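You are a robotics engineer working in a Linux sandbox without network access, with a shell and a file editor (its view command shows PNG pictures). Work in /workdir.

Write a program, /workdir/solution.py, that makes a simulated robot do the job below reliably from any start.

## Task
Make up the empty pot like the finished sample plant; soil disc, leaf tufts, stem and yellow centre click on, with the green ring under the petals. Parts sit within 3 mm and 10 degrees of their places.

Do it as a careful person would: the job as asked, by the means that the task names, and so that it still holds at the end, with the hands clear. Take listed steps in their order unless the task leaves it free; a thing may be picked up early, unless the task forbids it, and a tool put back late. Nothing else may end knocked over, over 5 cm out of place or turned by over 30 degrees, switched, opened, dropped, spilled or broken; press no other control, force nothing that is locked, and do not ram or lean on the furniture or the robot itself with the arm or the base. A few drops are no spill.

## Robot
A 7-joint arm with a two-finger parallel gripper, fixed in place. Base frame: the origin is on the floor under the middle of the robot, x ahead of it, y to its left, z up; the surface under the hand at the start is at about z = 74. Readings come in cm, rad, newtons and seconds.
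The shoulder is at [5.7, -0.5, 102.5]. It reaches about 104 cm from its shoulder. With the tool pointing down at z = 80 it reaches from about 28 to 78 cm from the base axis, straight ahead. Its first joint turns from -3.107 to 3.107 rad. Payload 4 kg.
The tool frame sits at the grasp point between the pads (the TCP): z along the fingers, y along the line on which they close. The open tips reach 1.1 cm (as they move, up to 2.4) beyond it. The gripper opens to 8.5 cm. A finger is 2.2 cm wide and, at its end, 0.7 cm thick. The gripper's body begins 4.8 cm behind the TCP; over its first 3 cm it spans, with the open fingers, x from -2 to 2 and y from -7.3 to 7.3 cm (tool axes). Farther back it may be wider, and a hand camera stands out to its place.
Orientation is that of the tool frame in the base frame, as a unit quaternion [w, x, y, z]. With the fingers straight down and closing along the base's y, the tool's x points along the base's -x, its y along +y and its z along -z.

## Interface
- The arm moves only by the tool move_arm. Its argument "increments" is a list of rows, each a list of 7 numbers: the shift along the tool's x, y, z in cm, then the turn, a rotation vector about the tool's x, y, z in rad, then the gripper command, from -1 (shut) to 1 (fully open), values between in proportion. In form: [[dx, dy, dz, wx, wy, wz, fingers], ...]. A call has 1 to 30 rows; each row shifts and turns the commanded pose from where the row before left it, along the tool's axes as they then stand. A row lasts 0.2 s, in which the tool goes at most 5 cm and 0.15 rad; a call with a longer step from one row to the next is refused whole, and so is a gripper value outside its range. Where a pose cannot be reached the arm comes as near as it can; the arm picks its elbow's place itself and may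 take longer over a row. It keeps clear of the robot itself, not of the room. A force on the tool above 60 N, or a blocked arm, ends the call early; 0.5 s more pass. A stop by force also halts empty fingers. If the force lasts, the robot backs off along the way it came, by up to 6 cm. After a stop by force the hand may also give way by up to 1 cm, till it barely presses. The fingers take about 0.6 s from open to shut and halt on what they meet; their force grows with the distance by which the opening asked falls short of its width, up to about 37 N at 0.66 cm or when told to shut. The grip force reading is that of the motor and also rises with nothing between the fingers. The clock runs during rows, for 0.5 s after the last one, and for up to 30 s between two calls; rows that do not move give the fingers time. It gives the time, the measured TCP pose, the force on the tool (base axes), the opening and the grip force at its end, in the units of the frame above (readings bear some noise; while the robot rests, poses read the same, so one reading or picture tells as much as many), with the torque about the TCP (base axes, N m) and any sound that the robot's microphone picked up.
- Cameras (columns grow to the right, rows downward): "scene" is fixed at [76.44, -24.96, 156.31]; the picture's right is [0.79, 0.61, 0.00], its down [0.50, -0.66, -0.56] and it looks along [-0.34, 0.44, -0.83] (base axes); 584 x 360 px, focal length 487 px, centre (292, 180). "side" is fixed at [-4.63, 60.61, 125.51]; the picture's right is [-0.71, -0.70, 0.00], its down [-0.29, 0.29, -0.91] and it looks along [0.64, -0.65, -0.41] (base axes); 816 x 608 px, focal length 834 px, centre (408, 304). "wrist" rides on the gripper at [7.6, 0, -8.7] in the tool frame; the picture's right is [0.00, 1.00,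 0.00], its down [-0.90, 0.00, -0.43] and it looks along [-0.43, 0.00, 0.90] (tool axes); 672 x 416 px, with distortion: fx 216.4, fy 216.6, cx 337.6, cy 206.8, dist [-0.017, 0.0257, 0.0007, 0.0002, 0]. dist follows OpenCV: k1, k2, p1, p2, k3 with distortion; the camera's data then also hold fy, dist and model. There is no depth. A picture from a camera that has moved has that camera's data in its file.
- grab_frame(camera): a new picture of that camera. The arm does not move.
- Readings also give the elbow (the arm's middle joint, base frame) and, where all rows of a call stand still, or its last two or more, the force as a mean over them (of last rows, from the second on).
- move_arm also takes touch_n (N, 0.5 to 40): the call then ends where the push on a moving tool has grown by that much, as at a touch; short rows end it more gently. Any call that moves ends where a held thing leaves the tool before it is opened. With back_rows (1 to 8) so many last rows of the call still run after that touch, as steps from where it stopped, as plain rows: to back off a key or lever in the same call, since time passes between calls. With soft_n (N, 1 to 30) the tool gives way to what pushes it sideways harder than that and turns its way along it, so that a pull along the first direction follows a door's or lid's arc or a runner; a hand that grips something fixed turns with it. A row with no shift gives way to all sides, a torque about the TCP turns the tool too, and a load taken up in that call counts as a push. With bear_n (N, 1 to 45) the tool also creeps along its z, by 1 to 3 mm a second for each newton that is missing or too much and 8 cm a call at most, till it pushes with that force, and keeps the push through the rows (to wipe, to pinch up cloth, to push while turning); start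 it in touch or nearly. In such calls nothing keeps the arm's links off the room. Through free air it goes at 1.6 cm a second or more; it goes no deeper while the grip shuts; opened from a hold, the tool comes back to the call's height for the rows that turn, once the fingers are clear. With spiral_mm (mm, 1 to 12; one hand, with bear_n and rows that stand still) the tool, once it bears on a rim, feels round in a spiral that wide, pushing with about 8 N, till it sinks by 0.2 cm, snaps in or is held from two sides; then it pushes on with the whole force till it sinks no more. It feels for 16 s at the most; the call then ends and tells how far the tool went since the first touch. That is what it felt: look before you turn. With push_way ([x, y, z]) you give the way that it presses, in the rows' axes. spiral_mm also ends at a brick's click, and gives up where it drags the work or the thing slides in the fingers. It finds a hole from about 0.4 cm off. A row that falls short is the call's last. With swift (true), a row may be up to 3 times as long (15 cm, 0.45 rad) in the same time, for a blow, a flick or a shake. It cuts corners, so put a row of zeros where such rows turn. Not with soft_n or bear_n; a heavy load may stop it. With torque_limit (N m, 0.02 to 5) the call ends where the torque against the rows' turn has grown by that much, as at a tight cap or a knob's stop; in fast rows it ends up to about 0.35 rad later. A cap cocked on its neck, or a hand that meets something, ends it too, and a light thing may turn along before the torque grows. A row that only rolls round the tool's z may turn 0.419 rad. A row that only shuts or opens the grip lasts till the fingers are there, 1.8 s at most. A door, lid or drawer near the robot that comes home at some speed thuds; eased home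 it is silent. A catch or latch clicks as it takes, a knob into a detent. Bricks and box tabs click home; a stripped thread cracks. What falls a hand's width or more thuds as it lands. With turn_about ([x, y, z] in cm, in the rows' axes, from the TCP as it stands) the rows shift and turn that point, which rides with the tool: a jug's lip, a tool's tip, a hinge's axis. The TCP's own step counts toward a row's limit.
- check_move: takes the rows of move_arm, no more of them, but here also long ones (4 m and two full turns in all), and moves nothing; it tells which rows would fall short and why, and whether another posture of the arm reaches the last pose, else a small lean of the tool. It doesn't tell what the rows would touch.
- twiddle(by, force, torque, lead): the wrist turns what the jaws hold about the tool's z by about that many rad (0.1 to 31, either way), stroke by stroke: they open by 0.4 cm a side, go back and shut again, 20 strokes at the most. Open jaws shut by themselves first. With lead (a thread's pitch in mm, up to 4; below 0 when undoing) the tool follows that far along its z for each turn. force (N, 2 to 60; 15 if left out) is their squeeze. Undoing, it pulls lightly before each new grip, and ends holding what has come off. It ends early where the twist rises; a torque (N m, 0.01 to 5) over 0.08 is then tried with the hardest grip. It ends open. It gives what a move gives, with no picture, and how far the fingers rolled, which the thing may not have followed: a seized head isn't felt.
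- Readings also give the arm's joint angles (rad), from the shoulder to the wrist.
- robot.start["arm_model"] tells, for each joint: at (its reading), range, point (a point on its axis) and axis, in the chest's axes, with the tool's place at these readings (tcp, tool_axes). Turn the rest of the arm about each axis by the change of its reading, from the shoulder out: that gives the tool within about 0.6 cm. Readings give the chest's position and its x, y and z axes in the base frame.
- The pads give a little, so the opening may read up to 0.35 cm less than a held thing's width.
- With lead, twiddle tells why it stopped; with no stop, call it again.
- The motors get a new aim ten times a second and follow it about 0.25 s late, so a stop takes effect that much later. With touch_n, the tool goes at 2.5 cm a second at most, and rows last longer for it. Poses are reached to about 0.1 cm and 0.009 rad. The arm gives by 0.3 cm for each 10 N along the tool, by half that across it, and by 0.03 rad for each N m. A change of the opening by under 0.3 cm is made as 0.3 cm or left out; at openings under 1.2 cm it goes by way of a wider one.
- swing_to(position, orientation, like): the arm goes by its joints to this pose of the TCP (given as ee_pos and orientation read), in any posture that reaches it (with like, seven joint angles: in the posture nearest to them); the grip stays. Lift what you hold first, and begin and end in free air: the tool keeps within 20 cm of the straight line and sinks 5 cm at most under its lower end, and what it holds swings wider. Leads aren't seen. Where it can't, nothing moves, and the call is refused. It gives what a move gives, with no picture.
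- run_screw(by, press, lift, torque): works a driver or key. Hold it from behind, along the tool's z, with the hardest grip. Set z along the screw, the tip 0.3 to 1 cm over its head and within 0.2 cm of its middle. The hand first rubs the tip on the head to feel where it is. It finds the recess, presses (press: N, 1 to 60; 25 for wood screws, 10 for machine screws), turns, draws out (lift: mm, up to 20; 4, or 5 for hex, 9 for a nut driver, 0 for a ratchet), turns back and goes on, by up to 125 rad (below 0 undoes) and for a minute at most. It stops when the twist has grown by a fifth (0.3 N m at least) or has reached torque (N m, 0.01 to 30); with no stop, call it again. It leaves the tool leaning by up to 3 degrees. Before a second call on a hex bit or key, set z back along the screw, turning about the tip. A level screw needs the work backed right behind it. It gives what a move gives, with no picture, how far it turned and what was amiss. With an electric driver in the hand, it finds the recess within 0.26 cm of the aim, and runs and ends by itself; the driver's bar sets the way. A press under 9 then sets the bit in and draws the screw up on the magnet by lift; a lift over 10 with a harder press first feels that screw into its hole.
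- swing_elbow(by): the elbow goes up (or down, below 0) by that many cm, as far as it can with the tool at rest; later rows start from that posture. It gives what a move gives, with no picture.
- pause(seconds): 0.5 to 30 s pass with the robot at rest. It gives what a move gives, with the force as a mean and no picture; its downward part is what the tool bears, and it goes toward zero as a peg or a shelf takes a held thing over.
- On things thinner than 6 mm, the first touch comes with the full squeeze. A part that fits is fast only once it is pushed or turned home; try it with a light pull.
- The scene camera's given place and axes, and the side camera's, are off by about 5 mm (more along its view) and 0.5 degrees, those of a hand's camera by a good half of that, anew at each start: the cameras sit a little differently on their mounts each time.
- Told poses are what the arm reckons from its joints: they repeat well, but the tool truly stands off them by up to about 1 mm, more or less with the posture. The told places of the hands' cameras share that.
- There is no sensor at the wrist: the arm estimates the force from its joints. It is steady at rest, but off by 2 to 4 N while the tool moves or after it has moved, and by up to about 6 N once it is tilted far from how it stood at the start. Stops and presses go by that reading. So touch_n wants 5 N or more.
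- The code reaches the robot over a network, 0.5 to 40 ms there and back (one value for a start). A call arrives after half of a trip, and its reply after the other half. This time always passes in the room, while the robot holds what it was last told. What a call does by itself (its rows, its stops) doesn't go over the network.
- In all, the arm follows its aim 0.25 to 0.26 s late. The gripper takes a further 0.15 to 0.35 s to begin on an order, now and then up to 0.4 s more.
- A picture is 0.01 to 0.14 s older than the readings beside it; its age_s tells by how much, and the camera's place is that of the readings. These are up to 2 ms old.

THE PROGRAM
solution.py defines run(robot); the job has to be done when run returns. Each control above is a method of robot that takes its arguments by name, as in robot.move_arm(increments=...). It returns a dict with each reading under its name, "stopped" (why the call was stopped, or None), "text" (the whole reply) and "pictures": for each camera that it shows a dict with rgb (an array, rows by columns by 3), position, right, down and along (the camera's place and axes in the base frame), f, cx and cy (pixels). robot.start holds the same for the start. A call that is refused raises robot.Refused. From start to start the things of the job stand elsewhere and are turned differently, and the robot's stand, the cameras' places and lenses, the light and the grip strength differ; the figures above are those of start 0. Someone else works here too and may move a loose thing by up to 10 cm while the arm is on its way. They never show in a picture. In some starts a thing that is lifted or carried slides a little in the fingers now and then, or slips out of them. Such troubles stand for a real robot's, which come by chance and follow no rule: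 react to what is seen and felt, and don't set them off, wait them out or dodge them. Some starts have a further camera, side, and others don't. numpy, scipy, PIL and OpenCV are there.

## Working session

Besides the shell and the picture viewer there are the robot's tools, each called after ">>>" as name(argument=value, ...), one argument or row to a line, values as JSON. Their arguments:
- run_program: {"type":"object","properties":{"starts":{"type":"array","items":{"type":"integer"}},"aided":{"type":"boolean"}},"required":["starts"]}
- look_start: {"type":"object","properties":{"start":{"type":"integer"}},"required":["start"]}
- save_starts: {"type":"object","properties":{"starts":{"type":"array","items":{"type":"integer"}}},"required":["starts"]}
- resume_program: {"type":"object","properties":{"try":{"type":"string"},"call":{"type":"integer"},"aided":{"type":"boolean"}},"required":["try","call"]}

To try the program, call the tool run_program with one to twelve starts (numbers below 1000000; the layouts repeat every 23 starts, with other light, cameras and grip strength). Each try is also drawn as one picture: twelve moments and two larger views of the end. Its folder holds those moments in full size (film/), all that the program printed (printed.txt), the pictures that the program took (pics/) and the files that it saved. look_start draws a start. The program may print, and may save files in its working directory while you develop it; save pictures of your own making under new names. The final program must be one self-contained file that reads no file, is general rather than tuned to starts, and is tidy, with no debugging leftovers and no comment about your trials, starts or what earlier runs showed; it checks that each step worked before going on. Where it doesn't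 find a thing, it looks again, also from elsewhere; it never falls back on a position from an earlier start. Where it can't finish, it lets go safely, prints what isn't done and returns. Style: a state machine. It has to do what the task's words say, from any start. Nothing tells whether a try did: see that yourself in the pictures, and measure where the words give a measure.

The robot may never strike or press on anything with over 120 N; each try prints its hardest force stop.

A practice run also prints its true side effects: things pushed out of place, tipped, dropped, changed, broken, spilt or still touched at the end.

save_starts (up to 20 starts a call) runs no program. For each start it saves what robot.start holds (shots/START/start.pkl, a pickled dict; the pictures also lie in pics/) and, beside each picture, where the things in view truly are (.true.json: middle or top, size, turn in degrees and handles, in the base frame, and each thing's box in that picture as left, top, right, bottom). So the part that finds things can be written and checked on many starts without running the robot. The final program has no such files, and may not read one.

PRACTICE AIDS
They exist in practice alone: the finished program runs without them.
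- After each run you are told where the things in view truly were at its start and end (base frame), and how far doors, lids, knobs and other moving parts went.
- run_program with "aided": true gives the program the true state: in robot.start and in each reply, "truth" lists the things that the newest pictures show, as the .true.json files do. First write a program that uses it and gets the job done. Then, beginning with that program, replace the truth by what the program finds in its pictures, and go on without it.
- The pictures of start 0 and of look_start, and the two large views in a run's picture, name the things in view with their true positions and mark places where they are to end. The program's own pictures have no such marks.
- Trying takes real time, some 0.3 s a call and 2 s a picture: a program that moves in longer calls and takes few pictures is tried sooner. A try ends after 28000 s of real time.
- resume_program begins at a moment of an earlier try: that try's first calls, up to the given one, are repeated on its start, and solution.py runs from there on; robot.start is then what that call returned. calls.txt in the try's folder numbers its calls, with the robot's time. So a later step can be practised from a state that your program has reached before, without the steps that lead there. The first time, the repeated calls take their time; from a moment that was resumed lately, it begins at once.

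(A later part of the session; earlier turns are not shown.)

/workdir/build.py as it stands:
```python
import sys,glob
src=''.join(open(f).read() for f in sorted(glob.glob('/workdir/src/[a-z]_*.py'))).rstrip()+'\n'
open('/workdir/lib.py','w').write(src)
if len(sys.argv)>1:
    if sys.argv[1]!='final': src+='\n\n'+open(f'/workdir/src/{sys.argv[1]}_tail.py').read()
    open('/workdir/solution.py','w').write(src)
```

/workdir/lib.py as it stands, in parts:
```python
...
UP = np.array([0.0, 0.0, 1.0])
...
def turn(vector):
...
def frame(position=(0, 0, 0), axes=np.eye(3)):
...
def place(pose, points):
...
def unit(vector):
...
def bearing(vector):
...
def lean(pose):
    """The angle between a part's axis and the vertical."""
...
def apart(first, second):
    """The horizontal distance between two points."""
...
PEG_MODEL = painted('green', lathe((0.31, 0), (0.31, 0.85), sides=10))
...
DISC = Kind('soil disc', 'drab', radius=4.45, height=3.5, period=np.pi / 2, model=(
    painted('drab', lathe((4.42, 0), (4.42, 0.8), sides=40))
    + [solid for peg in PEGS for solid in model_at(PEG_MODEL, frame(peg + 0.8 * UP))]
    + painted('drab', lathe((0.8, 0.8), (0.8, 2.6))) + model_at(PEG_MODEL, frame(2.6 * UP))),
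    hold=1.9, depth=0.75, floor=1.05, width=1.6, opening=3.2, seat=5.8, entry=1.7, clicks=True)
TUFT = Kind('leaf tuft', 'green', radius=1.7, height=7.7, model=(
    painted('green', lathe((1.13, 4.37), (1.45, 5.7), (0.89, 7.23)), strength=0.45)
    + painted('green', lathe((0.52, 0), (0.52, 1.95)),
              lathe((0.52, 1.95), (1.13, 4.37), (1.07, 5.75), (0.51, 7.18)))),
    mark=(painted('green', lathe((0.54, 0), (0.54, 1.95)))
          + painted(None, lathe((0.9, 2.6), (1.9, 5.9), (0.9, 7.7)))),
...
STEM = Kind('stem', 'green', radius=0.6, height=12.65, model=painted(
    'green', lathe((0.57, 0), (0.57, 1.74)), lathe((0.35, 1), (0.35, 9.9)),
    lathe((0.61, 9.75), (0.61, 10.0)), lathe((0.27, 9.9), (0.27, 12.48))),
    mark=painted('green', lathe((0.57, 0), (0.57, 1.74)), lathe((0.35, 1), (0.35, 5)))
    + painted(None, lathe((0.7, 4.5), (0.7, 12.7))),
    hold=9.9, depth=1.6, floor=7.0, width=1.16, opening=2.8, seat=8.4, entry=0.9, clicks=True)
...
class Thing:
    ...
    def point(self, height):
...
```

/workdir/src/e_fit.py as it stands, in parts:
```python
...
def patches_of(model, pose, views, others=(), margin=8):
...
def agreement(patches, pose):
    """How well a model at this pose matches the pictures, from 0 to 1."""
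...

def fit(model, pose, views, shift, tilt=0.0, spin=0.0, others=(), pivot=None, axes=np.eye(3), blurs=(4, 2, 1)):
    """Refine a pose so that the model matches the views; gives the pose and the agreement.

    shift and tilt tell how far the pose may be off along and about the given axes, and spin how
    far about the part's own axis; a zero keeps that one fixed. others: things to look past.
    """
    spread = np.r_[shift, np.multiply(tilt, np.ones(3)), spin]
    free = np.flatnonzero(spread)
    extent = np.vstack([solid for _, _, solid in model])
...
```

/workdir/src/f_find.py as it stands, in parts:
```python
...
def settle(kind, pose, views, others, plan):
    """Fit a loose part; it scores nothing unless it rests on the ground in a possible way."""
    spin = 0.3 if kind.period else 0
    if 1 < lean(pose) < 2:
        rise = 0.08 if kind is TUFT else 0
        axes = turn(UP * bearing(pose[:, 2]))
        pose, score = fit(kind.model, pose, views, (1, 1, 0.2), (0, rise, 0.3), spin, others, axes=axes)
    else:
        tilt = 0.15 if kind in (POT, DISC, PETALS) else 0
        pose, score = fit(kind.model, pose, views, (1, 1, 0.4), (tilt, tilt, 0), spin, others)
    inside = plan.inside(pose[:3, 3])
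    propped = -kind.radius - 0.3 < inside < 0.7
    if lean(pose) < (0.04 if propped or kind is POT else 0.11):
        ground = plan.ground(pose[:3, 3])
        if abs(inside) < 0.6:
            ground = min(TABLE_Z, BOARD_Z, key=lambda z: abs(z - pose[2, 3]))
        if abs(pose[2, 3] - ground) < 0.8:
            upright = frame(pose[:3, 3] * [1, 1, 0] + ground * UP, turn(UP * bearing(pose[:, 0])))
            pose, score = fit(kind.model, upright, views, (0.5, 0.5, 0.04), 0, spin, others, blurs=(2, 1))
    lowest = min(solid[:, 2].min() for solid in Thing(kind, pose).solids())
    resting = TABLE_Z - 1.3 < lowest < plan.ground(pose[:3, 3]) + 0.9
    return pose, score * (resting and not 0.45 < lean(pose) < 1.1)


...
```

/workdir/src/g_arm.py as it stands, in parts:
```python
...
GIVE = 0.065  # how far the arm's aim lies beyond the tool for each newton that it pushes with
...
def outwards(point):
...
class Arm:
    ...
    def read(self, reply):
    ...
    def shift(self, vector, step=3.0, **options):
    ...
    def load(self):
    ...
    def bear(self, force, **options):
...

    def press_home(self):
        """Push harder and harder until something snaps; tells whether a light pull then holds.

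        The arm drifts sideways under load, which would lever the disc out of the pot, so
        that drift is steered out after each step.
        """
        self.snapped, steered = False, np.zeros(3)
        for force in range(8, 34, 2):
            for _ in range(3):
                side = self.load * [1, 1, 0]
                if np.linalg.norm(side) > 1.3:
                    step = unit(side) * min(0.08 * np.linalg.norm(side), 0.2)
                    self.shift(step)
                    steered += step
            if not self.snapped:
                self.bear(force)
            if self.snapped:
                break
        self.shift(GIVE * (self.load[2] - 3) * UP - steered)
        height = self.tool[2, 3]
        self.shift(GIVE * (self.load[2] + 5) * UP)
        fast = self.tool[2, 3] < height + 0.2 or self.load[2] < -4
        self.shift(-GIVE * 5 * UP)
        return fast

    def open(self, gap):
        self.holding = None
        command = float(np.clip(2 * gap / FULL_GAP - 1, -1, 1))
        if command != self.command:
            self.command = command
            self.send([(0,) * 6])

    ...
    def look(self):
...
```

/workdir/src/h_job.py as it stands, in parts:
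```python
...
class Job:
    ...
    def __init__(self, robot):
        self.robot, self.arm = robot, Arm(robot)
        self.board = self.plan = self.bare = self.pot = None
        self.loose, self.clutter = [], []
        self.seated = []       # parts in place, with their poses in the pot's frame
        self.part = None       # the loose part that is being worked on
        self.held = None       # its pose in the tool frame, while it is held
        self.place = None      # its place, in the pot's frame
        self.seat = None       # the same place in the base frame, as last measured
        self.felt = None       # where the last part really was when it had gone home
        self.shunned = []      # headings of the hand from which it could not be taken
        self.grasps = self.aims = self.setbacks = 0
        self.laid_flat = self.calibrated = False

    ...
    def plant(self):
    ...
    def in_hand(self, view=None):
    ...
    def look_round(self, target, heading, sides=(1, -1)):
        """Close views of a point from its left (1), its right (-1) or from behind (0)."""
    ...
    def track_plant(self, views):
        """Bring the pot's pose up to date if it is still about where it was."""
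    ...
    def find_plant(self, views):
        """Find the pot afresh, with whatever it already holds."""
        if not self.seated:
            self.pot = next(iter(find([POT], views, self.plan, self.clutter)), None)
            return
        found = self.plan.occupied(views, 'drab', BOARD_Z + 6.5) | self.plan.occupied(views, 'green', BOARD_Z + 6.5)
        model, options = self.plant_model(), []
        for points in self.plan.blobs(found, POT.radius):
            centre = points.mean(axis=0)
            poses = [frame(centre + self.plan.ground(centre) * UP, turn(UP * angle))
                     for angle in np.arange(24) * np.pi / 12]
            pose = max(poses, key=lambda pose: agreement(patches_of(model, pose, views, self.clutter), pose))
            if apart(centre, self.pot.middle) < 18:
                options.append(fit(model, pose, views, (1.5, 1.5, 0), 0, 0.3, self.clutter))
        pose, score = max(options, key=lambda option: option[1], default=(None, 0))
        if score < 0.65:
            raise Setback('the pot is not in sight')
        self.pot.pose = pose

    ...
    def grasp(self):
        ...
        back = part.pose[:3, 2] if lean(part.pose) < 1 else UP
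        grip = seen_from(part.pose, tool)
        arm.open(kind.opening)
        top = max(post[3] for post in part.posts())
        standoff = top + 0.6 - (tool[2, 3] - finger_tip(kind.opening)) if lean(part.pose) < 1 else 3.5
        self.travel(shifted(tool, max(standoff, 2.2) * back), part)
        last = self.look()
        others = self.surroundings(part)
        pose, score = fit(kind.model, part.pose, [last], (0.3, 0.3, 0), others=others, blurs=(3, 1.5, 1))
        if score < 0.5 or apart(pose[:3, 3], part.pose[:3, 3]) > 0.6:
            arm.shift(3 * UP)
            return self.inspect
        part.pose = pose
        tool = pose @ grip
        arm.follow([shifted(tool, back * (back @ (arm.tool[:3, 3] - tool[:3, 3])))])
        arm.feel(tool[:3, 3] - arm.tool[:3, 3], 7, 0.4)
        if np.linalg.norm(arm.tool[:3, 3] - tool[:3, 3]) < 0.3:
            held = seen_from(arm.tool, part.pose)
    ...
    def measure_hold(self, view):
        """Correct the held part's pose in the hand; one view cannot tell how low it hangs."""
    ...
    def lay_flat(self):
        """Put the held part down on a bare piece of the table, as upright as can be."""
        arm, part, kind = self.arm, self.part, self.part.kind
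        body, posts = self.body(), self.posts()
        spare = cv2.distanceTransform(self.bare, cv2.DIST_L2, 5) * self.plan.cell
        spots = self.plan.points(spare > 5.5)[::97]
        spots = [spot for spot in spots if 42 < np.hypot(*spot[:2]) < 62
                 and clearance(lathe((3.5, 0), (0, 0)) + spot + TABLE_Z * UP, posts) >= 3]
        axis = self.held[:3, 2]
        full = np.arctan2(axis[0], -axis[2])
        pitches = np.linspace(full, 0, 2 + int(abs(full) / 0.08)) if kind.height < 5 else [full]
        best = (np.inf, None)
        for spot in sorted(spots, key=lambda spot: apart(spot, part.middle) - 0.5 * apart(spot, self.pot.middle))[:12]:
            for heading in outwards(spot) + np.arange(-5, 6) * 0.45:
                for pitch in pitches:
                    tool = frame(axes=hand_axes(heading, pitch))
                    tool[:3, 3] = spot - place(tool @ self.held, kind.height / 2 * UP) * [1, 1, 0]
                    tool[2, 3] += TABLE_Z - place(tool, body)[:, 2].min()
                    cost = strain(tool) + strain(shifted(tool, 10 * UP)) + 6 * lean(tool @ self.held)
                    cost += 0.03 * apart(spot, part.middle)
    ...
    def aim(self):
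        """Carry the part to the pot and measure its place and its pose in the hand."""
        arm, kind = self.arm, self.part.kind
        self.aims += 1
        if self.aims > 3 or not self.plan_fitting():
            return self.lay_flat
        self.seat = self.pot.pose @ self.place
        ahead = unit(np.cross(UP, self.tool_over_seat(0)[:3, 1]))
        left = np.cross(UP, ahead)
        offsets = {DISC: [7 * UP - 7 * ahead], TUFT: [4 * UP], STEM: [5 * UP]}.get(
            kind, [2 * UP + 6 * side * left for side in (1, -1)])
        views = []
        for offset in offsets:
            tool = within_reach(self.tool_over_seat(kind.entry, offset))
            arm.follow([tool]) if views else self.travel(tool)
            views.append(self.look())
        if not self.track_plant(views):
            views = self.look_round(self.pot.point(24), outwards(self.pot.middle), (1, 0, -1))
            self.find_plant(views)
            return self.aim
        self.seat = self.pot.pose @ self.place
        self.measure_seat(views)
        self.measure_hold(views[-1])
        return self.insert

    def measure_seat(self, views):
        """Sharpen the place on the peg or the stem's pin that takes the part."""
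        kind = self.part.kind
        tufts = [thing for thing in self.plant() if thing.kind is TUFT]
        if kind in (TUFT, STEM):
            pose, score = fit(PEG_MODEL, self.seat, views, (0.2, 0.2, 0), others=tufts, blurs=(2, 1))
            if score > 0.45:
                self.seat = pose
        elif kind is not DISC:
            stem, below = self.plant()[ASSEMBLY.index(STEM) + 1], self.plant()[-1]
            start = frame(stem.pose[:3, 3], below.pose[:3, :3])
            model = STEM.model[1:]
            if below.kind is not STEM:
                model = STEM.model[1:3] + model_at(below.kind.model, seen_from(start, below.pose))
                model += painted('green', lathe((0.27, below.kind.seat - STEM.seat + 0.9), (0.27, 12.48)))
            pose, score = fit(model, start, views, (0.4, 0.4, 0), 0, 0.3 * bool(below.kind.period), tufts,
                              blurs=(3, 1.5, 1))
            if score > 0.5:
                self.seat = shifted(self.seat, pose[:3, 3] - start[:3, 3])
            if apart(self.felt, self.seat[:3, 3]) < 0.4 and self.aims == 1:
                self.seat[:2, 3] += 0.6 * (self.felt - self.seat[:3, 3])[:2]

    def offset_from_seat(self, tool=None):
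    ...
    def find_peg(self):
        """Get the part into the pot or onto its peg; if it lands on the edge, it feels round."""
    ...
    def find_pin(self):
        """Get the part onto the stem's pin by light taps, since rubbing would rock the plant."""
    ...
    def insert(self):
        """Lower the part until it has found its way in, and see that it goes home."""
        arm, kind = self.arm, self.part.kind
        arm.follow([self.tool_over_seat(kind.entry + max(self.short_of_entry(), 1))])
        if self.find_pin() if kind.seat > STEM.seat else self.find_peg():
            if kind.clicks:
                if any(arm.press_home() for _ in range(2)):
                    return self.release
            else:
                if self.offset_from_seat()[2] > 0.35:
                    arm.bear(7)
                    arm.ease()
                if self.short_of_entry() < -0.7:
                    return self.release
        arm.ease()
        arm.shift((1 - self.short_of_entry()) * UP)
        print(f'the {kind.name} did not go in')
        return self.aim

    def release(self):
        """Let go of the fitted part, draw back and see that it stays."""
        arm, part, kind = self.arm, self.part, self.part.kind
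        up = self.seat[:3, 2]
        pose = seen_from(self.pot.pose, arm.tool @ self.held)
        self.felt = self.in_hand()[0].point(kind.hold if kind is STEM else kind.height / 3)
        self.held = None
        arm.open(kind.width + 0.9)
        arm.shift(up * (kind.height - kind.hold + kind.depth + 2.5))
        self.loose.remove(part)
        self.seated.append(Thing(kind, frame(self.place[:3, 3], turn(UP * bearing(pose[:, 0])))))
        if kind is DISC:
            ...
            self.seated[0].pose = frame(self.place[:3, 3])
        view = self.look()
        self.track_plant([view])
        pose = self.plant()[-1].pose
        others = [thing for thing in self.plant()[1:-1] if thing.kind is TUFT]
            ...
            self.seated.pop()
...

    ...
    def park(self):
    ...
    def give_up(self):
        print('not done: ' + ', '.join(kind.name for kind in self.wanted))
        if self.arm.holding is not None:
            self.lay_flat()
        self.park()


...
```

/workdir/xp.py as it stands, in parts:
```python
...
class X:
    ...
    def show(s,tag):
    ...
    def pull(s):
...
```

View /workdir/v/a.png

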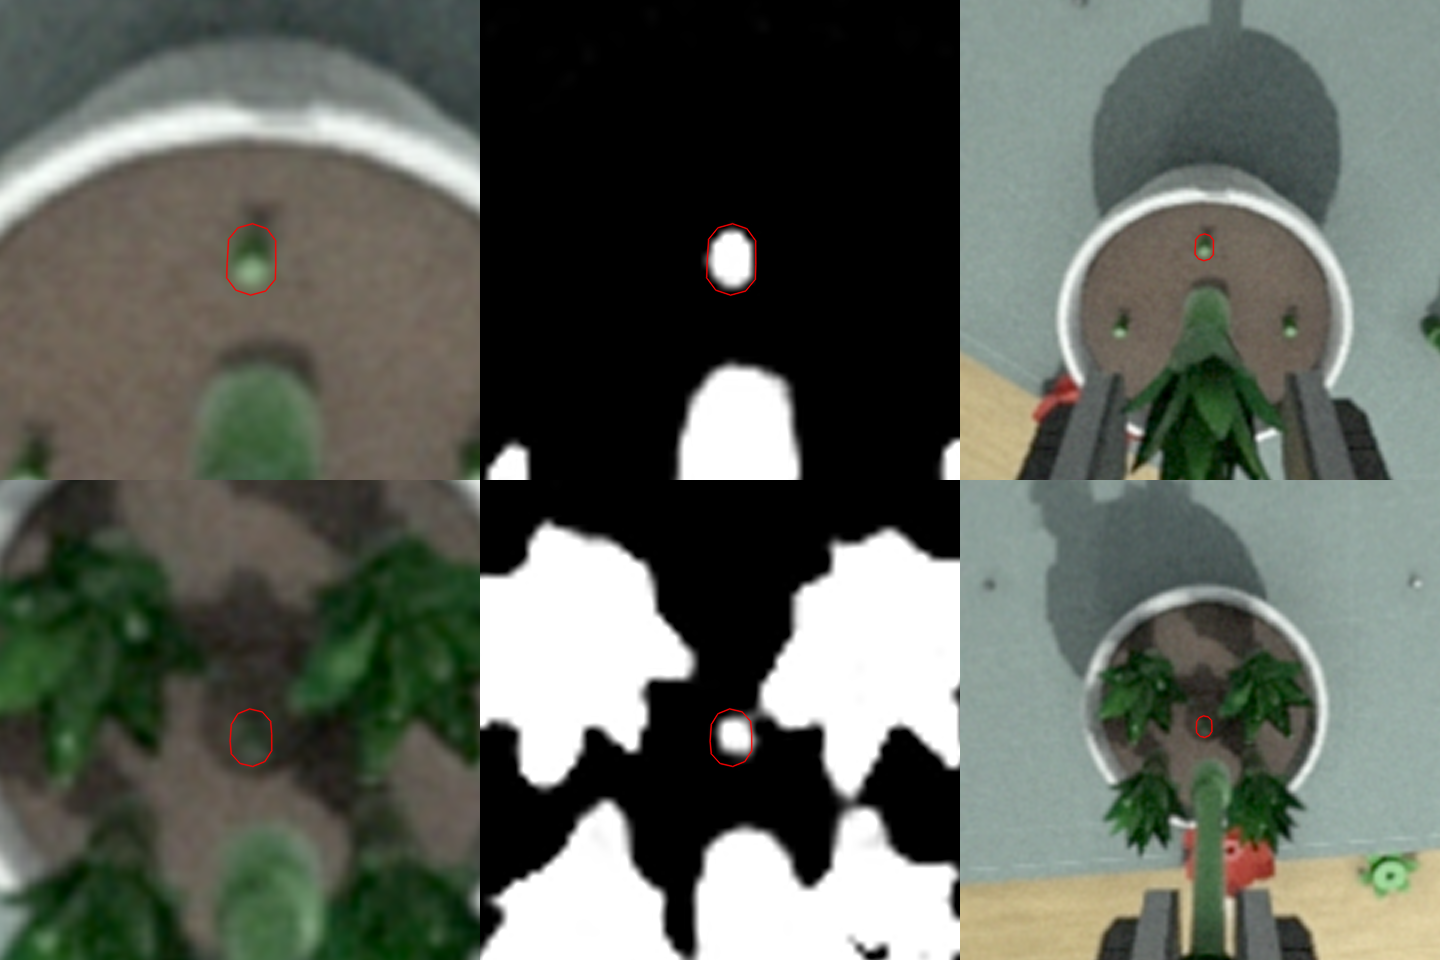

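```bash
cd /workdir && cp -r src /tmp/src_019 && python3 - <<'E'
import re
def sub(path, old, new, count=1):
    s=open(path).read()
    assert s.count(old)>=1, (path, old)
    assert count!=1 or s.count(old)==1, (path, old, s.count(old))
    open(path,'w').write(s.replace(old,new))

# spin search
sub('src/e_fit.py', '''def fit(model, pose''', '''def spun_to_match(model, pose, views, others):
    """The pose turned, by up to an eighth of a turn, to where the model's green pieces show."""
    green = [solid for solid in model if solid[0] == 'green']
    poses = [pose @ frame(axes=turn(UP * angle)) for angle in np.arange(-9, 9) * np.pi / 36]
    return max(poses, key=lambda turned: agreement(patches_of(green, turned, views, others), turned))


def fit(model, pose''')
sub('src/f_find.py', '''        pose, score = fit(kind.model, pose, views, (1, 1, 0.4), (tilt, tilt, 0), spin, others)
''','''        pose, score = fit(kind.model, pose, views, (1, 1, 0.4), (tilt, tilt, 0), spin, others)
        if kind is DISC:
            pose = spun_to_match(kind.model, pose, views, others)
            pose, score = fit(kind.model, pose, views, (1, 1, 0.4), (tilt, tilt, 0), spin, others, blurs=(2, 1))
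''')
sub('src/h_job.py', '''                options.append(fit(model, pose, views, (1.5, 1.5, 0), 0, 0.3, self.clutter))
''','''                pose = fit(model, pose, views, (1.5, 1.5, 0), 0, 0.3, self.clutter)[0]
                pose = spun_to_match(model, pose, views, self.clutter)
                options.append(fit(model, pose, views, (0.5, 0.5, 0), 0, 0.1, self.clutter, blurs=(2, 1)))
''')

# pressing
s=open('src/g_arm.py').read()
a=s.index('    def press_home(self):'); b=s.index('    def open(self, gap):')
s=s[:a]+'''    def press_home(self, lowest):
        """Push harder and harder until something snaps or the tool has sunk to this height.

        The arm drifts sideways under load, which would lever the disc out of the pot, so
        that drift is steered out after each step.
        """
        steered = np.zeros(3)
        for force in range(8, 30, 2):
            for _ in range(3):
                side = self.load * [1, 1, 0]
                if np.linalg.norm(side) > 1.4 and not self.snapped:
                    step = unit(side) * min(0.06 * np.linalg.norm(side), 0.2)
                    self.shift(step)
                    steered += step
            if self.snapped or self.tool[2, 3] < lowest:
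                break
            self.bear(force)
        self.shift(GIVE * (self.load[2] - 3) * UP - steered)

    def tug(self):
        """Tell whether the held part stays where it is under a light pull."""
        height = self.tool[2, 3]
        for _ in range(8):
            if self.load[2] < -4 or self.tool[2, 3] > height + 0.4:
                break
            self.shift(max(GIVE * (self.load[2] + 3), 0.12) * UP)
        fast = self.load[2] < -4
        self.shift(GIVE * min(self.load[2] + 1, 0) * UP)
        return fast

'''+s[b:]
open('src/g_arm.py','w').write(s)

sub('src/h_job.py','''        if self.find_pin() if kind.seat > STEM.seat else self.find_peg():
            if kind.clicks:
                if any(arm.press_home() for _ in range(2)):
                    return self.release
''','''        arm.snapped = False
        entered = self.find_pin() if kind.seat > STEM.seat else self.find_peg()
        if entered and self.offset_from_seat()[2] > -0.55:
            if kind.clicks:
                arm.press_home(arm.tool[2, 3] - self.offset_from_seat()[2] - 0.6)
                if arm.tug() or arm.snapped:
                    return self.release
''')
sub('src/h_job.py','''        if not self.track_plant(views):
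            views = self.look_round(self.pot.point(24), outwards(self.pot.middle), (1, 0, -1))
            self.find_plant(views)
            return self.aim
        self.seat = self.pot.pose @ self.place
        self.measure_seat(views)
        self.measure_hold(views[-1])
        return self.insert

    def measure_seat(self, views):
        """Sharpen the place on the peg or the stem's pin that takes the part."""
        kind = self.part.kind
        tufts = [thing for thing in self.plant() if thing.kind is TUFT]
        if kind in (TUFT, STEM):
            pose, score = fit(PEG_MODEL, self.seat, views, (0.2, 0.2, 0), others=tufts, blurs=(2, 1))
            if score > 0.45:
                self.seat = pose
        elif kind is not DISC:
''','''        if not (self.track_plant(views) and self.measure_seat(views)):
            self.find_plant(self.look_round(self.pot.point(kind.seat + kind.height), outwards(self.pot.middle), (1, 0, -1)))
            return self.aim
        self.measure_hold(views[-1])
        return self.insert

    def measure_seat(self, views):
        """Sharpen the place on the peg or the pin that takes the part; tells whether that was seen."""
        kind = self.part.kind
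        tufts = [thing for thing in self.plant() if thing.kind is TUFT]
        self.seat = self.pot.pose @ self.place
        if kind is TUFT:
            pose, score = fit(PEG_MODEL, self.seat, views, (0.2, 0.2, 0), others=tufts, blurs=(2, 1))
            if score > 0.35:
                self.seat = pose
            return score > 0.15
        if kind.seat > STEM.seat:
''')
sub('src/h_job.py','''            if apart(self.felt, self.seat[:3, 3]) < 0.4 and self.aims == 1:
                self.seat[:2, 3] += 0.6 * (self.felt - self.seat[:3, 3])[:2]
''','''        if kind is not DISC and apart(self.felt, self.seat[:3, 3]) < 0.45 and self.aims == 1:
            self.seat[:2, 3] += 0.65 * (self.felt - self.seat[:3, 3])[:2]
        return True
''')
sub('src/h_job.py','''        self.felt = self.in_hand()[0].point(kind.hold if kind is STEM else kind.height / 3)
''','''        self.felt = self.in_hand()[0].point(kind.hold if kind is STEM else 0.5)
        self.felt -= self.pot.pose[:3, :3] @ self.place[:3, 3]
''')
sub('src/h_job.py','''self.felt = None       # where the last part really was when it had gone home''','''self.felt = None       # where the last part's going home showed the plant's axis to be''')
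sub('src/h_job.py','''        view = self.look()
        self.track_plant([view])
''','''        view = self.look()
        self.track_plant([view])
''')
# last look for lying parts
sub('src/h_job.py','''        pose, score = fit(kind.model, part.pose, [last], (0.3, 0.3, 0), others=others, blurs=(3, 1.5, 1))
''','''        lengthwise = 0 if lean(part.pose) > 1 and kind.height > 5 else 0.3
        pose, score = fit(kind.model, part.pose, [last], (lengthwise, 0.3, 0), others=others,
                          axes=turn(UP * bearing(part.pose[:, 2])), blurs=(3, 1.5, 1))
''')
sub('src/h_job.py','''        pitches = np.linspace(full, 0, 2 + int(abs(full) / 0.08)) if kind.height < 5 else [full]
''','''        pitches = np.linspace(full, 0, 2 + int(abs(full) / 0.08))
''')
sub('src/h_job.py','''        if self.arm.holding is not None:
            self.lay_flat()
        self.park()
''','''        if self.arm.holding is not None:
            self.lay_flat()
        self.park()
''')
E
python3 build.py dev && python3 -c "import lib"
```

```text
(no output)
```

>>> run_program(
  starts=[16,4,0,1,2,3,6,7],
  aided=true,
)

```text
start 16: the program ran to its end; ended at 452 s after 315 calls; force stops 0; side effects: none; picture: runs/020_start16/film.png
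truly, at the start (base frame, cm): empty flower pot middle [53.9, -3.8, 78.6], turned -26.0 degrees; sepal ring middle [43.8, 7.9, 74.5], turned 104.0 degrees; petal ring middle [48.3, -21.3, 75.7], turned -122.0 degrees; soil disc middle [54.1, 12.5, 76.6], turned -78.0 degrees; leaf tuft middle [73.9, -4.6, 78.7], turned -159.0 degrees; leaf tuft middle [66.2, 0.9, 78.7], turned 91.0 degrees; leaf tuft middle [62.2, 32.1, 78.7], turned 37.0 degrees; leaf tuft middle [49.2, 24.5, 78.7], turned 178.0 degrees; flower stem middle [62.9, -11.5, 81.2], turned -90.0 degrees; flower centre middle [59.7, -22.1, 75.8], turned -45.0 degrees; tennis ball middle [56.4, -32.0, 78.6], turned 90.0 degrees; blue odds dish middle [56.4, -32.0, 76.0], turned -90.0 degrees; plant kit board middle [63.9, -1.0, 74.8], turned -90.0 degrees
truly, at the end (base frame, cm): empty flower pot middle [53.8, -3.9, 78.6], turned -24.0 degrees; sepal ring middle [53.7, -3.9, 93.8], turned 85.0 degrees; petal ring middle [53.7, -3.9, 95.1], turned -125.0 degrees; soil disc middle [53.8, -3.9, 82.5], turned -96.0 degrees; leaf tuft middle [55.6, -6.2, 85.4], turned 151.0 degrees; leaf tuft middle [56.0, -2.0, 85.4], turned 131.0 degrees; leaf tuft middle [51.5, -5.7, 85.4], turned -135.0 degrees; leaf tuft middle [51.9, -1.6, 85.4], turned -84.0 degrees; flower stem middle [53.8, -3.9, 89.6], turned -84.0 degrees; flower centre middle [53.8, -3.9, 96.1], turned 7.0 degrees; plant kit board middle [63.9, -1.0, 74.8], turned -90.0 degrees
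[315] the plant is made up
clock 451.9 calls 315 cpu 35

start 4: the program ran to its end; ended at 460 s after 336 calls; force stops 0; side effects: none; picture: runs/020_start4/film.png
truly, at the start (base frame, cm): empty flower pot middle [62.9, 1.8, 78.6], turned 102.0 degrees; sepal ring middle [53.1, 4.5, 74.5], turned 81.0 degrees; petal ring middle [47.1, -5.2, 74.8], turned -151.0 degrees; soil disc middle [59.2, 26.8, 76.6], turned -167.0 degrees; leaf tuft middle [77.5, 8.5, 78.7], turned 94.0 degrees; leaf tuft middle [72.4, 2.5, 78.7], turned 152.0 degrees; leaf tuft middle [69.5, 31.3, 78.7], turned -27.0 degrees; leaf tuft middle [50.7, 13.5, 77.8], turned -41.0 degrees; flower stem middle [72.9, -6.5, 81.2], turned -90.0 degrees; flower centre middle [74.3, -3.6, 75.8], turned -90.0 degrees; plant kit board middle [73.9, 4.0, 74.8], turned -90.0 degrees
truly, at the end (base frame, cm): empty flower pot middle [62.6, 1.9, 78.6], turned 100.0 degrees; sepal ring middle [62.6, 2.0, 93.8], turned -36.0 degrees; petal ring middle [62.6, 2.0, 95.1], turned -118.0 degrees; soil disc middle [62.6, 1.9, 82.5], turned -180.0 degrees; leaf tuft middle [64.7, 4.0, 85.4], turned 137.0 degrees; leaf tuft middle [64.7, -0.1, 85.4], turned 109.0 degrees; leaf tuft middle [60.5, -0.2, 85.4], turned 170.0 degrees; leaf tuft middle [60.5, 4.0, 85.4], turned 80.0 degrees; flower stem middle [62.6, 1.9, 89.6], turned -89.0 degrees; flower centre middle [62.6, 1.9, 96.1], turned -89.0 degrees
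[336] the plant is made up
clock 460.1 calls 336 cpu 35

start 0: the program ran to its end; ended at 506 s after 361 calls; force stops 0; side effects: none; picture: runs/020_start0/film.png
truly, at the start (base frame, cm): empty flower pot middle [59.4, 4.0, 78.6], turned -90.0 degrees; sepal ring middle [46.4, 7.3, 74.9], turned 94.0 degrees; petal ring middle [46.0, -2.3, 74.8], turned 163.0 degrees; soil disc middle [43.2, 16.5, 75.7], turned -165.0 degrees; leaf tuft middle [73.0, 24.6, 78.7], turned 49.0 degrees; leaf tuft middle [69.6, 14.1, 78.7], turned -178.0 degrees; leaf tuft middle [62.6, 31.1, 78.7], turned -103.0 degrees; leaf tuft middle [58.0, 23.2, 78.7], turned -137.0 degrees; flower stem middle [62.9, -6.5, 81.2], turned -90.0 degrees; flower centre middle [59.6, -3.9, 75.8], turned 41.0 degrees; plant kit board middle [63.9, 4.0, 74.8], turned -90.0 degrees
truly, at the end (base frame, cm): empty flower pot middle [59.1, 3.7, 78.6], turned -91.0 degrees; sepal ring middle [59.0, 3.7, 93.8], turned 74.0 degrees; petal ring middle [59.1, 3.7, 95.1], turned -176.0 degrees; soil disc middle [59.1, 3.7, 82.5], turned -179.0 degrees; leaf tuft middle [56.9, 5.8, 85.4], turned 171.0 degrees; leaf tuft middle [61.1, 5.9, 85.4], turned -146.0 degrees; leaf tuft middle [57.0, 1.6, 85.4], turned 94.0 degrees; leaf tuft middle [61.2, 1.7, 85.4], turned 149.0 degrees; flower stem middle [59.1, 3.7, 89.6], turned -58.0 degrees; flower centre middle [59.1, 3.7, 96.1], turned 168.0 degrees; plant kit board middle [63.9, 4.0, 74.8], turned -90.0 degrees
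[361] the plant is made up
clock 505.8 calls 361 cpu 39

start 1: the program ran to its end; ended at 520 s after 401 calls; force stops 0; side effects: none; picture: runs/020_start1/film.png
truly, at the start (base frame, cm): empty flower pot middle [64.4, 9.0, 78.6], turned -90.0 degrees; sepal ring middle [51.8, -11.2, 74.5], turned -180.0 degrees; petal ring middle [58.1, -2.7, 75.7], turned 28.0 degrees; soil disc middle [50.2, 23.1, 76.3], turned 155.0 degrees; leaf tuft middle [75.9, 15.0, 78.7], turned 101.0 degrees; leaf tuft middle [75.7, 21.1, 78.7], turned -52.0 degrees; leaf tuft middle [68.1, 38.5, 78.7], turned 27.0 degrees; leaf tuft middle [55.1, 9.0, 78.7], turned -15.0 degrees; flower stem middle [67.9, -1.5, 81.2], turned -90.0 degrees; flower centre middle [68.5, -12.1, 75.8], turned -147.0 degrees
truly, at the end (base frame, cm): empty flower pot middle [64.2, 9.1, 78.6], turned -89.0 degrees; sepal ring middle [64.2, 9.1, 93.8], turned -170.0 degrees; petal ring middle [64.2, 9.1, 95.1], turned 121.0 degrees; soil disc middle [64.2, 9.1, 82.5], turned -172.0 degrees; leaf tuft middle [66.6, 7.3, 85.4], turned 19.0 degrees; leaf tuft middle [62.4, 6.7, 85.4], turned 165.0 degrees; leaf tuft middle [61.8, 10.8, 85.4], turned 143.0 degrees; leaf tuft middle [66.0, 11.4, 85.4], turned 22.0 degrees; flower stem middle [64.2, 9.1, 89.6], turned -51.0 degrees; flower centre middle [64.2, 9.1, 96.1], turned -119.0 degrees
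[362] the yellow centre did not go in
[401] the plant is made up
clock 520.2 calls 401 cpu 33

start 2: the program ran to its end; ended at 478 s after 336 calls; force stops 0; side effects: none; picture: runs/020_start2/film.png
truly, at the start (base frame, cm): empty flower pot middle [9.0, -54.4, 78.6], turned 180.0 degrees; sepal ring middle [-12.5, -43.2, 75.4], turned 24.0 degrees; petal ring middle [5.1, -32.3, 74.8], turned 44.0 degrees; soil disc middle [35.5, -41.2, 76.4], turned 141.0 degrees; leaf tuft middle [22.2, -57.8, 78.7], turned -105.0 degrees; leaf tuft middle [18.2, -68.3, 78.7], turned -98.0 degrees; leaf tuft middle [40.9, -56.9, 78.7], turned 148.0 degrees; leaf tuft middle [17.9, -38.8, 77.8], turned -40.0 degrees; flower stem middle [-1.5, -57.9, 81.2], turned 180.0 degrees; flower centre middle [18.0, -61.1, 75.8], turned -93.0 degrees; plant kit board middle [9.0, -58.9, 74.8], turned 180.0 degrees; tennis ball middle [-22.0, -51.4, 78.6], turned 0.0 degrees; blue odds dish middle [-22.0, -51.4, 76.0], turned 180.0 degrees
truly, at the end (base frame, cm): empty flower pot middle [9.5, -54.2, 78.6], turned -179.0 degrees; sepal ring middle [9.5, -54.2, 93.8], turned 60.0 degrees; petal ring middle [9.5, -54.2, 95.1], turned 33.0 degrees; soil disc middle [9.5, -54.2, 82.5], turned -176.0 degrees; leaf tuft middle [11.7, -56.2, 85.4], turned -74.0 degrees; leaf tuft middle [7.5, -56.5, 85.4], turned -154.0 degrees; leaf tuft middle [11.4, -52.0, 85.4], turned -102.0 degrees; leaf tuft middle [7.3, -52.3, 85.4], turned 173.0 degrees; flower stem middle [9.5, -54.2, 89.6], turned -162.0 degrees; flower centre middle [9.5, -54.2, 96.1], turned -108.0 degrees; plant kit board middle [9.0, -58.9, 74.8], turned 180.0 degrees
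[284] inspect: the yellow centre is not where it was
[336] the plant is made up
clock 477.8 calls 336 cpu 39

start 3: the program ran to its end; ended at 677 s after 471 calls; force stops 0; side effects: none; picture: runs/020_start3/film.png
truly, at the start (base frame, cm): empty flower pot middle [55.1, -6.2, 78.6], turned -112.0 degrees; sepal ring middle [58.8, -23.4, 75.4], turned -91.0 degrees; petal ring middle [46.4, -18.5, 74.9], turned 180.0 degrees; soil disc middle [54.1, 7.5, 76.6], turned -78.0 degrees; leaf tuft middle [64.4, 4.0, 78.7], turned -90.0 degrees; leaf tuft middle [68.6, 12.6, 78.7], turned 132.0 degrees; leaf tuft middle [59.9, 21.9, 78.7], turned -4.0 degrees; leaf tuft middle [34.0, 2.0, 77.8], turned -30.0 degrees; flower stem middle [62.9, -16.5, 81.2], turned -90.0 degrees; flower centre middle [65.3, -8.1, 75.8], turned 108.0 degrees; plant kit board middle [63.9, -6.0, 74.8], turned -90.0 degrees; tennis ball middle [56.4, -37.0, 78.6], turned 90.0 degrees; blue odds dish middle [56.4, -37.0, 76.0], turned -90.0 degrees
truly, at the end (base frame, cm): empty flower pot middle [55.6, -5.8, 78.6], turned -114.0 degrees; sepal ring middle [55.6, -5.7, 93.8], turned -69.0 degrees; petal ring middle [55.6, -5.8, 95.1], turned 172.0 degrees; soil disc middle [55.6, -5.8, 82.5], turned -104.0 degrees; leaf tuft middle [58.1, -4.3, 85.4], turned 107.0 degrees; leaf tuft middle [57.1, -8.3, 85.4], turned 57.0 degrees; leaf tuft middle [53.1, -7.3, 85.4], turned -168.0 degrees; leaf tuft middle [54.1, -3.2, 85.4], turned 90.0 degrees; flower stem middle [55.6, -5.8, 89.6], turned -90.0 degrees; flower centre middle [55.6, -5.8, 96.1], turned 113.0 degrees; plant kit board middle [63.9, -6.0, 74.8], turned -90.0 degrees
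[99] the leaf tuft did not go in
[132] the leaf tuft did not go in
[159] the leaf tuft did not go in
[471] the plant is made up
clock 676.5 calls 471 cpu 42

start 6: the program ran to its end; ended at 28 s after 45 calls; force stops 0; side effects: none; picture: runs/020_start6/film.png
truly, at the start (base frame, cm): empty flower pot middle [50.1, 1.6, 78.3], turned -118.0 degrees; sepal ring middle [45.7, -8.7, 74.5], turned 9.0 degrees; petal ring middle [45.6, -17.6, 74.8], turned -90.0 degrees; soil disc middle [48.9, 19.5, 76.2], turned 123.0 degrees; leaf tuft middle [78.0, -8.3, 78.7], turned 129.0 degrees; leaf tuft middle [76.8, -1.4, 78.7], turned -70.0 degrees; leaf tuft middle [74.5, 21.8, 78.7], turned -117.0 degrees; leaf tuft middle [62.4, 12.7, 78.7], turned -170.0 degrees; flower stem middle [67.9, -11.5, 81.2], turned -90.0 degrees; flower centre middle [65.6, 0.7, 75.8], turned 125.0 degrees; plant kit board middle [68.9, -1.0, 74.8], turned -90.0 degrees; tennis ball middle [61.4, -32.0, 78.6], turned 90.0 degrees; blue odds dish middle [61.4, -32.0, 76.0], turned -90.0 degrees
truly, at the end (base frame, cm): empty flower pot middle [50.1, 1.6, 78.3], turned -118.0 degrees; sepal ring middle [45.7, -8.7, 74.5], turned 9.0 degrees; petal ring middle [45.6, -17.6, 74.8], turned -90.0 degrees; soil disc middle [48.9, 19.5, 76.2], turned 123.0 degrees; leaf tuft middle [78.0, -8.3, 78.7], turned 129.0 degrees; leaf tuft middle [76.8, -1.4, 78.7], turned -70.0 degrees; leaf tuft middle [74.5, 21.8, 78.7], turned -117.0 degrees; leaf tuft middle [62.4, 12.7, 78.7], turned -170.0 degrees; flower stem middle [67.9, -11.5, 81.2], turned -90.0 degrees; flower centre middle [65.6, 0.7, 75.8], turned 125.0 degrees
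[1] find_work: it found no way there; nothing moved
[3] find_work: it found no way there; nothing moved
[5] find_work: it found no way there; nothing moved
[7] find_work: it found no way there; nothing moved
[9] find_work: it found no way there; nothing moved
[11] find_work: it found no way there; nothing moved
[13] find_work: it found no way there; nothing moved
[15] find_work: it found no way there; nothing moved
[17] find_work: it found no way there; nothing moved
[19] find_work: it found no way there; nothing moved
[21] find_work: it found no way there; nothing moved
[23] find_work: it found no way there; nothing moved
[25] find_work: it found no way there; nothing moved
[27] find_work: it found no way there; nothing moved
[29] find_work: it found no way there; nothing moved
[29] not done: soil disc, leaf tuft, leaf tuft, leaf tuft, leaf tuft, stem, green ring, petal ring, yellow centre
clock 28.0 calls 30 cpu 1

start 7: the program ran to its end; ended at 28 s after 45 calls; force stops 0; side effects: none; picture: runs/020_start7/film.png
truly, at the start (base frame, cm): empty flower pot middle [63.9, 3.3, 78.6], turned 6.0 degrees; sepal ring middle [55.7, -18.4, 74.9], turned -91.0 degrees; petal ring middle [58.3, -6.9, 75.7], turned -5.0 degrees; soil disc middle [59.0, 35.2, 76.6], turned -140.0 degrees; leaf tuft middle [77.5, -11.7, 78.7], turned -87.0 degrees; leaf tuft middle [75.1, 1.1, 78.7], turned -61.0 degrees; leaf tuft middle [76.2, 34.3, 78.7], turned -151.0 degrees; leaf tuft middle [69.0, 26.3, 78.7], turned -7.0 degrees; flower stem middle [72.3, -7.1, 81.2], turned -91.0 degrees; flower centre middle [76.9, -3.9, 75.8], turned 92.0 degrees; tennis ball middle [65.4, -27.5, 78.6], turned 89.0 degrees; plant kit board middle [73.5, 3.3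, 74.8], turned -91.0 degrees; blue odds dish middle [65.4, -27.5, 76.0], turned -91.0 degrees
truly, at the end (base frame, cm): empty flower pot middle [63.9, 3.3, 78.6], turned 6.0 degrees; sepal ring middle [55.7, -18.4, 74.9], turned -91.0 degrees; petal ring middle [58.3, -6.9, 75.7], turned -5.0 degrees; soil disc middle [59.0, 35.2, 76.6], turned -140.0 degrees; leaf tuft middle [77.5, -11.7, 78.7], turned -87.0 degrees; leaf tuft middle [75.1, 1.1, 78.7], turned -61.0 degrees; leaf tuft middle [76.2, 34.3, 78.7], turned -151.0 degrees; leaf tuft middle [69.0, 26.3, 78.7], turned -7.0 degrees; flower stem middle [72.3, -7.1, 81.2], turned -91.0 degrees; flower centre middle [76.9, -3.9, 75.8], turned 92.0 degrees
[1] find_work: it found no way there; nothing moved
[3] find_work: it found no way there; nothing moved
[5] find_work: it found no way there; nothing moved
[7] find_work: it found no way there; nothing moved
[9] find_work: it found no way there; nothing moved
[11] find_work: it found no way there; nothing moved
[13] find_work: it found no way there; nothing moved
[15] find_work: it found no way there; nothing moved
[17] find_work: it found no way there; nothing moved
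[19] find_work: it found no way there; nothing moved
[21] find_work: it found no way there; nothing moved
[23] find_work: it found no way there; nothing moved
[25] find_work: it found no way there; nothing moved
[27] find_work: it found no way there; nothing moved
[29] find_work: it found no way there; nothing moved
[29] not done: soil disc, leaf tuft, leaf tuft, leaf tuft, leaf tuft, stem, green ring, petal ring, yellow centre
clock 28.2 calls 30 cpu 1
```

```bash
cd /workdir && python3 brief.py 020_start16 020_start4 020_start0 020_start1 020_start2 020_start3 | cut -c1-420
```

```text
##### 020_start0
survey  #3
inspect soil disc #21 e[ 0. 0.06 -0.06] lean 0/0 | AIM (0.05 -0.01|-0.02) SNAP@15 side2.6
inspect leaf tuft #59 e[0.05 0.07 0.02] lean 0/0 | AIM (-0.04 0.09|0.87) spiral(-0.10 -0.12|0.11) SNAP@17 side2.3
inspect leaf tuft #94 e[0.09 0.11 0.13] lean 0/0 | AIM (0.01 0.02|0.21) SNAP@17 side1.8
inspect leaf tuft #126 e[0.03 0.11 0.13] lean 0/0 | AIM (0.05 0.01|0.21) SNAP@13 side1.4
inspect leaf tuft #157 e[0.04 0.1 0.09] lean 0/0 | AIM (-0.00 0.01|0.15) SNAP@15 side1.5
inspect stem #189 e[-0.04 0.05 0.02] lean 0/0 | AIM (0.08 -0.01|0.08) SNAP@14 side1.8
inspect green ring #218 e[-0. 0.05 -0.05] lean 90/90
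lay_flat green ring #233
inspect green ring #238 e[0.04 0.07 0.03] lean 0/0 | AIM (0.05 -0.00|0.03)
inspect petal ring #262 e[0.06 0.08 0. ] lean 2/2
lay_flat petal ring #277
inspect petal ring #282 e[ 0.02 0.02 -0.05] lean 0/0 | AIM (0.01 -0.00|-0.02)
inspect yellow centre #306 e[-0.06 0.05 0.04] lean 0/0 | AIM (0.05 -0.02|0.73) (-0.08 -0.06|0.72) (-0.01 0.09|0.70) (0.12 0.06|0.66) (0.05 -0.24|0.72) (-0.10 0.07|0.71) (0.23 -0.05|0.12) SNAP@18 side2.1 !!the plant is made up!!
##### 020_start1
survey  #5
inspect soil disc #23 e[ 0.06 -0.02 -0.02] lean 8/8 | AIM (0.13 -0.01|0.19) SNAP@16 side3.9
inspect leaf tuft #62 e[ 0.01 -0.04 0.02] lean 0/0 | AIM (0.02 -0.03|0.17) SNAP@18 side2.1
inspect leaf tuft #95 e[-0.08 -0.02 0.13] lean 0/0 | AIM (-0.01 -0.06|1.11) spiral(0.01 0.20|0.36) SNAP@15 side3.4
inspect leaf tuft #128 e[ 0.03 -0.04 0.09] lean 0/0 | AIM (0.06 -0.00|0.29) SNAP@14 side2.3
inspect leaf tuft #159 e[ 0.03 -0.06 0.13] lean 0/0 | AIM (0.01 0.06|1.14) spiral(0.00 -0.17|0.38) SNAP@16 side2.2
inspect stem #193 e[-0. -0.1 0.02] lean 0/0 | AIM (0.03 0.00|0.30) SNAP@15 side1.9
inspect green ring #223 e[-0.05 -0.08 -0.04] lean 0/0 | AIM (-0.05 -0.03|2.69) (0.12 0.05|2.68) (-0.01 0.16|2.70) (0.12 -0.11|2.70) (-0.08 0.00|2.71) (-0.02 -0.19|2.68) (-0.27 0.06|0.03)
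inspect petal ring #269 e[ 0.04 -0.13 -0.06] lean 0/0 | AIM (-0.00 -0.04|1.43) (-0.02 0.05|1.61) (-0.03 -0.14|1.11)
inspect yellow centre #303 e[ 0.03 -0.09 0.01] lean 0/0 | AIM (-0.07 -0.04|0.86) (0.16 0.10|0.86) (0.09 -0.08|0.89) (-0.05 0.09|0.85) (-0.04 -0.15|0.86) (-0.23 0.03|0.86) (0.08 0.18|0.86) (0.32 -0.07|0.87) (-0.08 0.22|0.87) (0.13 -0.23|0.86) (-0.25 -0.16|0.87) (0.07 0.06|0.86) !!the yellow centre did not go in!! | AIM (0.03 0.05|0.86) (-0.01 -0.15|0.87) (-0.14 -0.03|0.86) (0.14 -0.11|0.87) (-0.10 0.12|0.87) (0.24 0.0
##### 020_start16
survey  #3
inspect soil disc #21 e[ 0.02 -0.01 0.2 ] lean 0/0 | AIM (0.07 -0.03|0.26) SNAP@14 side1.4
inspect leaf tuft #54 e[0.03 0.05 0.04] lean 0/0 | AIM (0.03 0.01|0.92) spiral(-0.14 -0.25|0.13) SNAP@14 side1.3
inspect leaf tuft #84 e[0.06 0.02 0.11] lean 0/0 | AIM (0.06 -0.04|0.25) SNAP@13 side1.7
inspect leaf tuft #113 e[0.06 0.02 0.09] lean 0/0 | AIM (0.04 -0.04|0.27) SNAP@11 side1.4
inspect leaf tuft #143 e[ 0.06 -0.03 0.09] lean 0/0 | AIM (0.00 0.04|0.26) SNAP@13 side1.5
inspect stem #175 e[0.05 0.05 0.05] lean 0/0 | AIM (-0.03 0.03|0.92) spiral(-0.36 0.23|-0.19) SNAP@15 side1.2
inspect green ring #209 e[-0.02 -0.01 0.04] lean 0/0 | AIM (0.05 0.03|2.70) (-0.02 -0.06|2.73) (-0.06 0.15|2.70) (-0.22 -0.03|2.70) (0.16 -0.12|0.04)
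inspect petal ring #249 e[0.04 0.04 0.08] lean 0/0 | AIM (0.01 -0.04|0.14)
inspect yellow centre #276 e[0.13 0.07 0.07] lean 0/0 | AIM (-0.03 -0.03|0.60) (0.09 0.09|0.03) SNAP@16 side1.6 !!the plant is made up!!
##### 020_start16
survey  #3
inspect soil disc #21 e[ 0.02 -0.01 0.2 ] lean 0/0 | AIM (0.07 -0.03|0.26) SNAP@14 side1.4
inspect leaf tuft #54 e[0.03 0.05 0.04] lean 0/0 | AIM (0.03 0.01|0.92) spiral(-0.14 -0.25|0.13) SNAP@14 side1.3
inspect leaf tuft #84 e[0.06 0.02 0.11] lean 0/0 | AIM (0.06 -0.04|0.25) SNAP@13 side1.7
inspect leaf tuft #113 e[0.06 0.02 0.09] lean 0/0 | AIM (0.04 -0.04|0.27) SNAP@11 side1.4
inspect leaf tuft #143 e[ 0.06 -0.03 0.09] lean 0/0 | AIM (0.00 0.04|0.26) SNAP@13 side1.5
inspect stem #175 e[0.05 0.05 0.05] lean 0/0 | AIM (-0.03 0.03|0.92) spiral(-0.36 0.23|-0.19) SNAP@15 side1.2
inspect green ring #209 e[-0.02 -0.01 0.04] lean 0/0 | AIM (0.05 0.03|2.70) (-0.02 -0.06|2.73) (-0.06 0.15|2.70) (-0.22 -0.03|2.70) (0.16 -0.12|0.04)
inspect petal ring #249 e[0.04 0.04 0.08] lean 0/0 | AIM (0.01 -0.04|0.14)
inspect yellow centre #276 e[0.13 0.07 0.07] lean 0/0 | AIM (-0.03 -0.03|0.60) (0.09 0.09|0.03) SNAP@16 side1.6 !!the plant is made up!!
##### 020_start2
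survey  #3
inspect soil disc #21 e[ 0.01 -0.1 -0.03] lean 10/9
inspect soil disc #31 e[ 0.02 -0.02 -0.04] lean 0/0
inspect soil disc #37 e[ 0.04 -0.03 -0.06] lean 0/0 | AIM (0.04 -0.06|0.16) SNAP@13 side2.3
inspect leaf tuft #68 e[ 0.08 -0.11 0.05] lean 0/0 | AIM (0.01 -0.02|0.26) SNAP@15 side1.8
inspect leaf tuft #99 e[ 0.07 -0.07 -0. ] lean 0/0 | AIM (-0.01 -0.05|0.18) SNAP@15 side2.5
inspect leaf tuft #133 e[ 0.07 -0.07 -0.02] lean 0/0 | AIM (0.04 0.02|0.22) SNAP@13 side2.9
inspect leaf tuft #163 e[ 0.08 -0.04 0.04] lean 0/0 | AIM (0.02 0.03|0.27) SNAP@18 side2.6
inspect stem #199 e[-0.02 -0.15 -0.03] lean 0/0 | AIM (0.02 -0.02|0.16) SNAP@14 side2.6
inspect green ring #230 e[-0.1 -0.11 -0. ] lean 0/0 | AIM (0.00 0.06|-0.00)
inspect petal ring #253 e[-0.02 -0.11 -0.04] lean 0/0 | AIM (0.00 -0.02|0.14)
inspect yellow centre #280 !!inspect: the yellow centre is not where it was!!
recover yellow centre #284
survey yellow centre #285
inspect yellow centre #298 e[ 0.05 -0.07 -0.04] lean 0/0 | AIM (-0.01 -0.01|0.76) (0.11 0.02|0.19) SNAP@16 side2.2 !!the plant is made up!!
##### 020_start3
survey  #3
inspect soil disc #21 e[-0.04 0.04 0.17] lean 0/0 | AIM (0.03 -0.02|1.48) spiral(0.16 -0.04|0.29) SNAP@17 side2.3
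inspect leaf tuft #57 e[-0.06 0.09 -0. ] lean 0/0 | AIM (0.09 -0.02|0.93) spiral(-0.40 0.01|0.67) !!the leaf tuft did not go in!! | AIM (-0.03 0.01|-0.04) !!the leaf tuft did not go in!! | AIM (0.05 0.05|-0.24) !!the leaf tuft did not go in!! | AIM
lay_flat leaf tuft #159
inspect leaf tuft #164 e[ 0.1 -0.02 -0.03] lean 77/79
inspect leaf tuft #168 e[0.05 0.02 0.02] lean 78/79 | AIM | AIM | AIM | AIM
lay_flat leaf tuft #206
inspect leaf tuft #211 e[0.04 0.06 0.02] lean 0/0 | AIM (0.04 -0.02|0.14) SNAP@15 side2.3
inspect leaf tuft #242 e[0.01 0.07 0.05] lean 0/0 | AIM (0.09 0.00|0.16) SNAP@16 side3.2
inspect leaf tuft #274 e[ 0.01 0.07 -0.04] lean 0/0 | AIM (-0.04 -0.04|0.12) SNAP@15 side1.5
inspect leaf tuft #304 e[0.01 0.01 0.03] lean 0/0 | AIM (0.04 0.03|0.14) SNAP@16 side2.7
inspect stem #335 e[-0.08 0.07 -0.02] lean 0/0 | AIM (0.13 -0.02|0.19) SNAP@15 side2.7
inspect green ring #366 e[-0.08 0.11 0.02] lean 0/0 | AIM (0.04 0.06|0.03)
inspect petal ring #391 e[-0.07 0.15 -0.06] lean 7/8
lay_flat petal ring #406
inspect petal ring #411 e[-0.11 0.11 -0.02] lean 0/0 | AIM (-0.01 -0.07|0.02)
inspect yellow centre #435 e[-0.05 0.09 -0.04] lean 0/0 | AIM (0.07 -0.01|0.10) SNAP@17 side2.5 !!the plant is made up!!
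##### 020_start4
survey  #3
inspect soil disc #21 e[0.09 0.07 0.05] lean 0/0 | AIM (0.03 -0.02|0.13) SNAP@18 side3.2
inspect leaf tuft #55 e[0.04 0.06 0.08] lean 0/0 | AIM (0.03 0.05|0.23) SNAP@18 side1.6
inspect leaf tuft #87 e[0.03 0.08 0.03] lean 0/0 | AIM (0.02 -0.03|0.95) spiral(-0.23 0.31|0.18) SNAP@13 side1.9
inspect leaf tuft #121 e[0.11 0.06 0.01] lean 0/0 | AIM (-0.07 0.02|0.17) SNAP@15 side2.5
inspect leaf tuft #154 e[0.03 0.16 0.11] lean 0/0 | AIM (0.01 -0.03|0.26) SNAP@16 side2.1
inspect stem #187 e[0.04 0.02 0.02] lean 0/0 | AIM (0.05 -0.03|0.13) SNAP@15 side2.4
inspect green ring #222 e[-0.07 0.11 -0.02] lean 0/0 | AIM (-0.02 -0.01|2.64) (-0.11 0.02|2.70) (0.00 0.18|2.72) (-0.07 -0.19|2.68) (0.19 0.04|0.07)
inspect petal ring #260 e[-0.04 -0.09 -0.04] lean 0/0 | AIM (0.15 0.02|1.73) (-0.08 -0.02|0.07)
inspect yellow centre #289 e[ 0.06 0.01 -0.01] lean 0/0 | AIM (-0.01 -0.05|0.78) (-0.01 0.09|0.76) (0.20 -0.02|0.80) (-0.11 0.03|0.77) (0.15 0.12|0.19) SNAP@16 side3.1 !!the plant is made up!!
```

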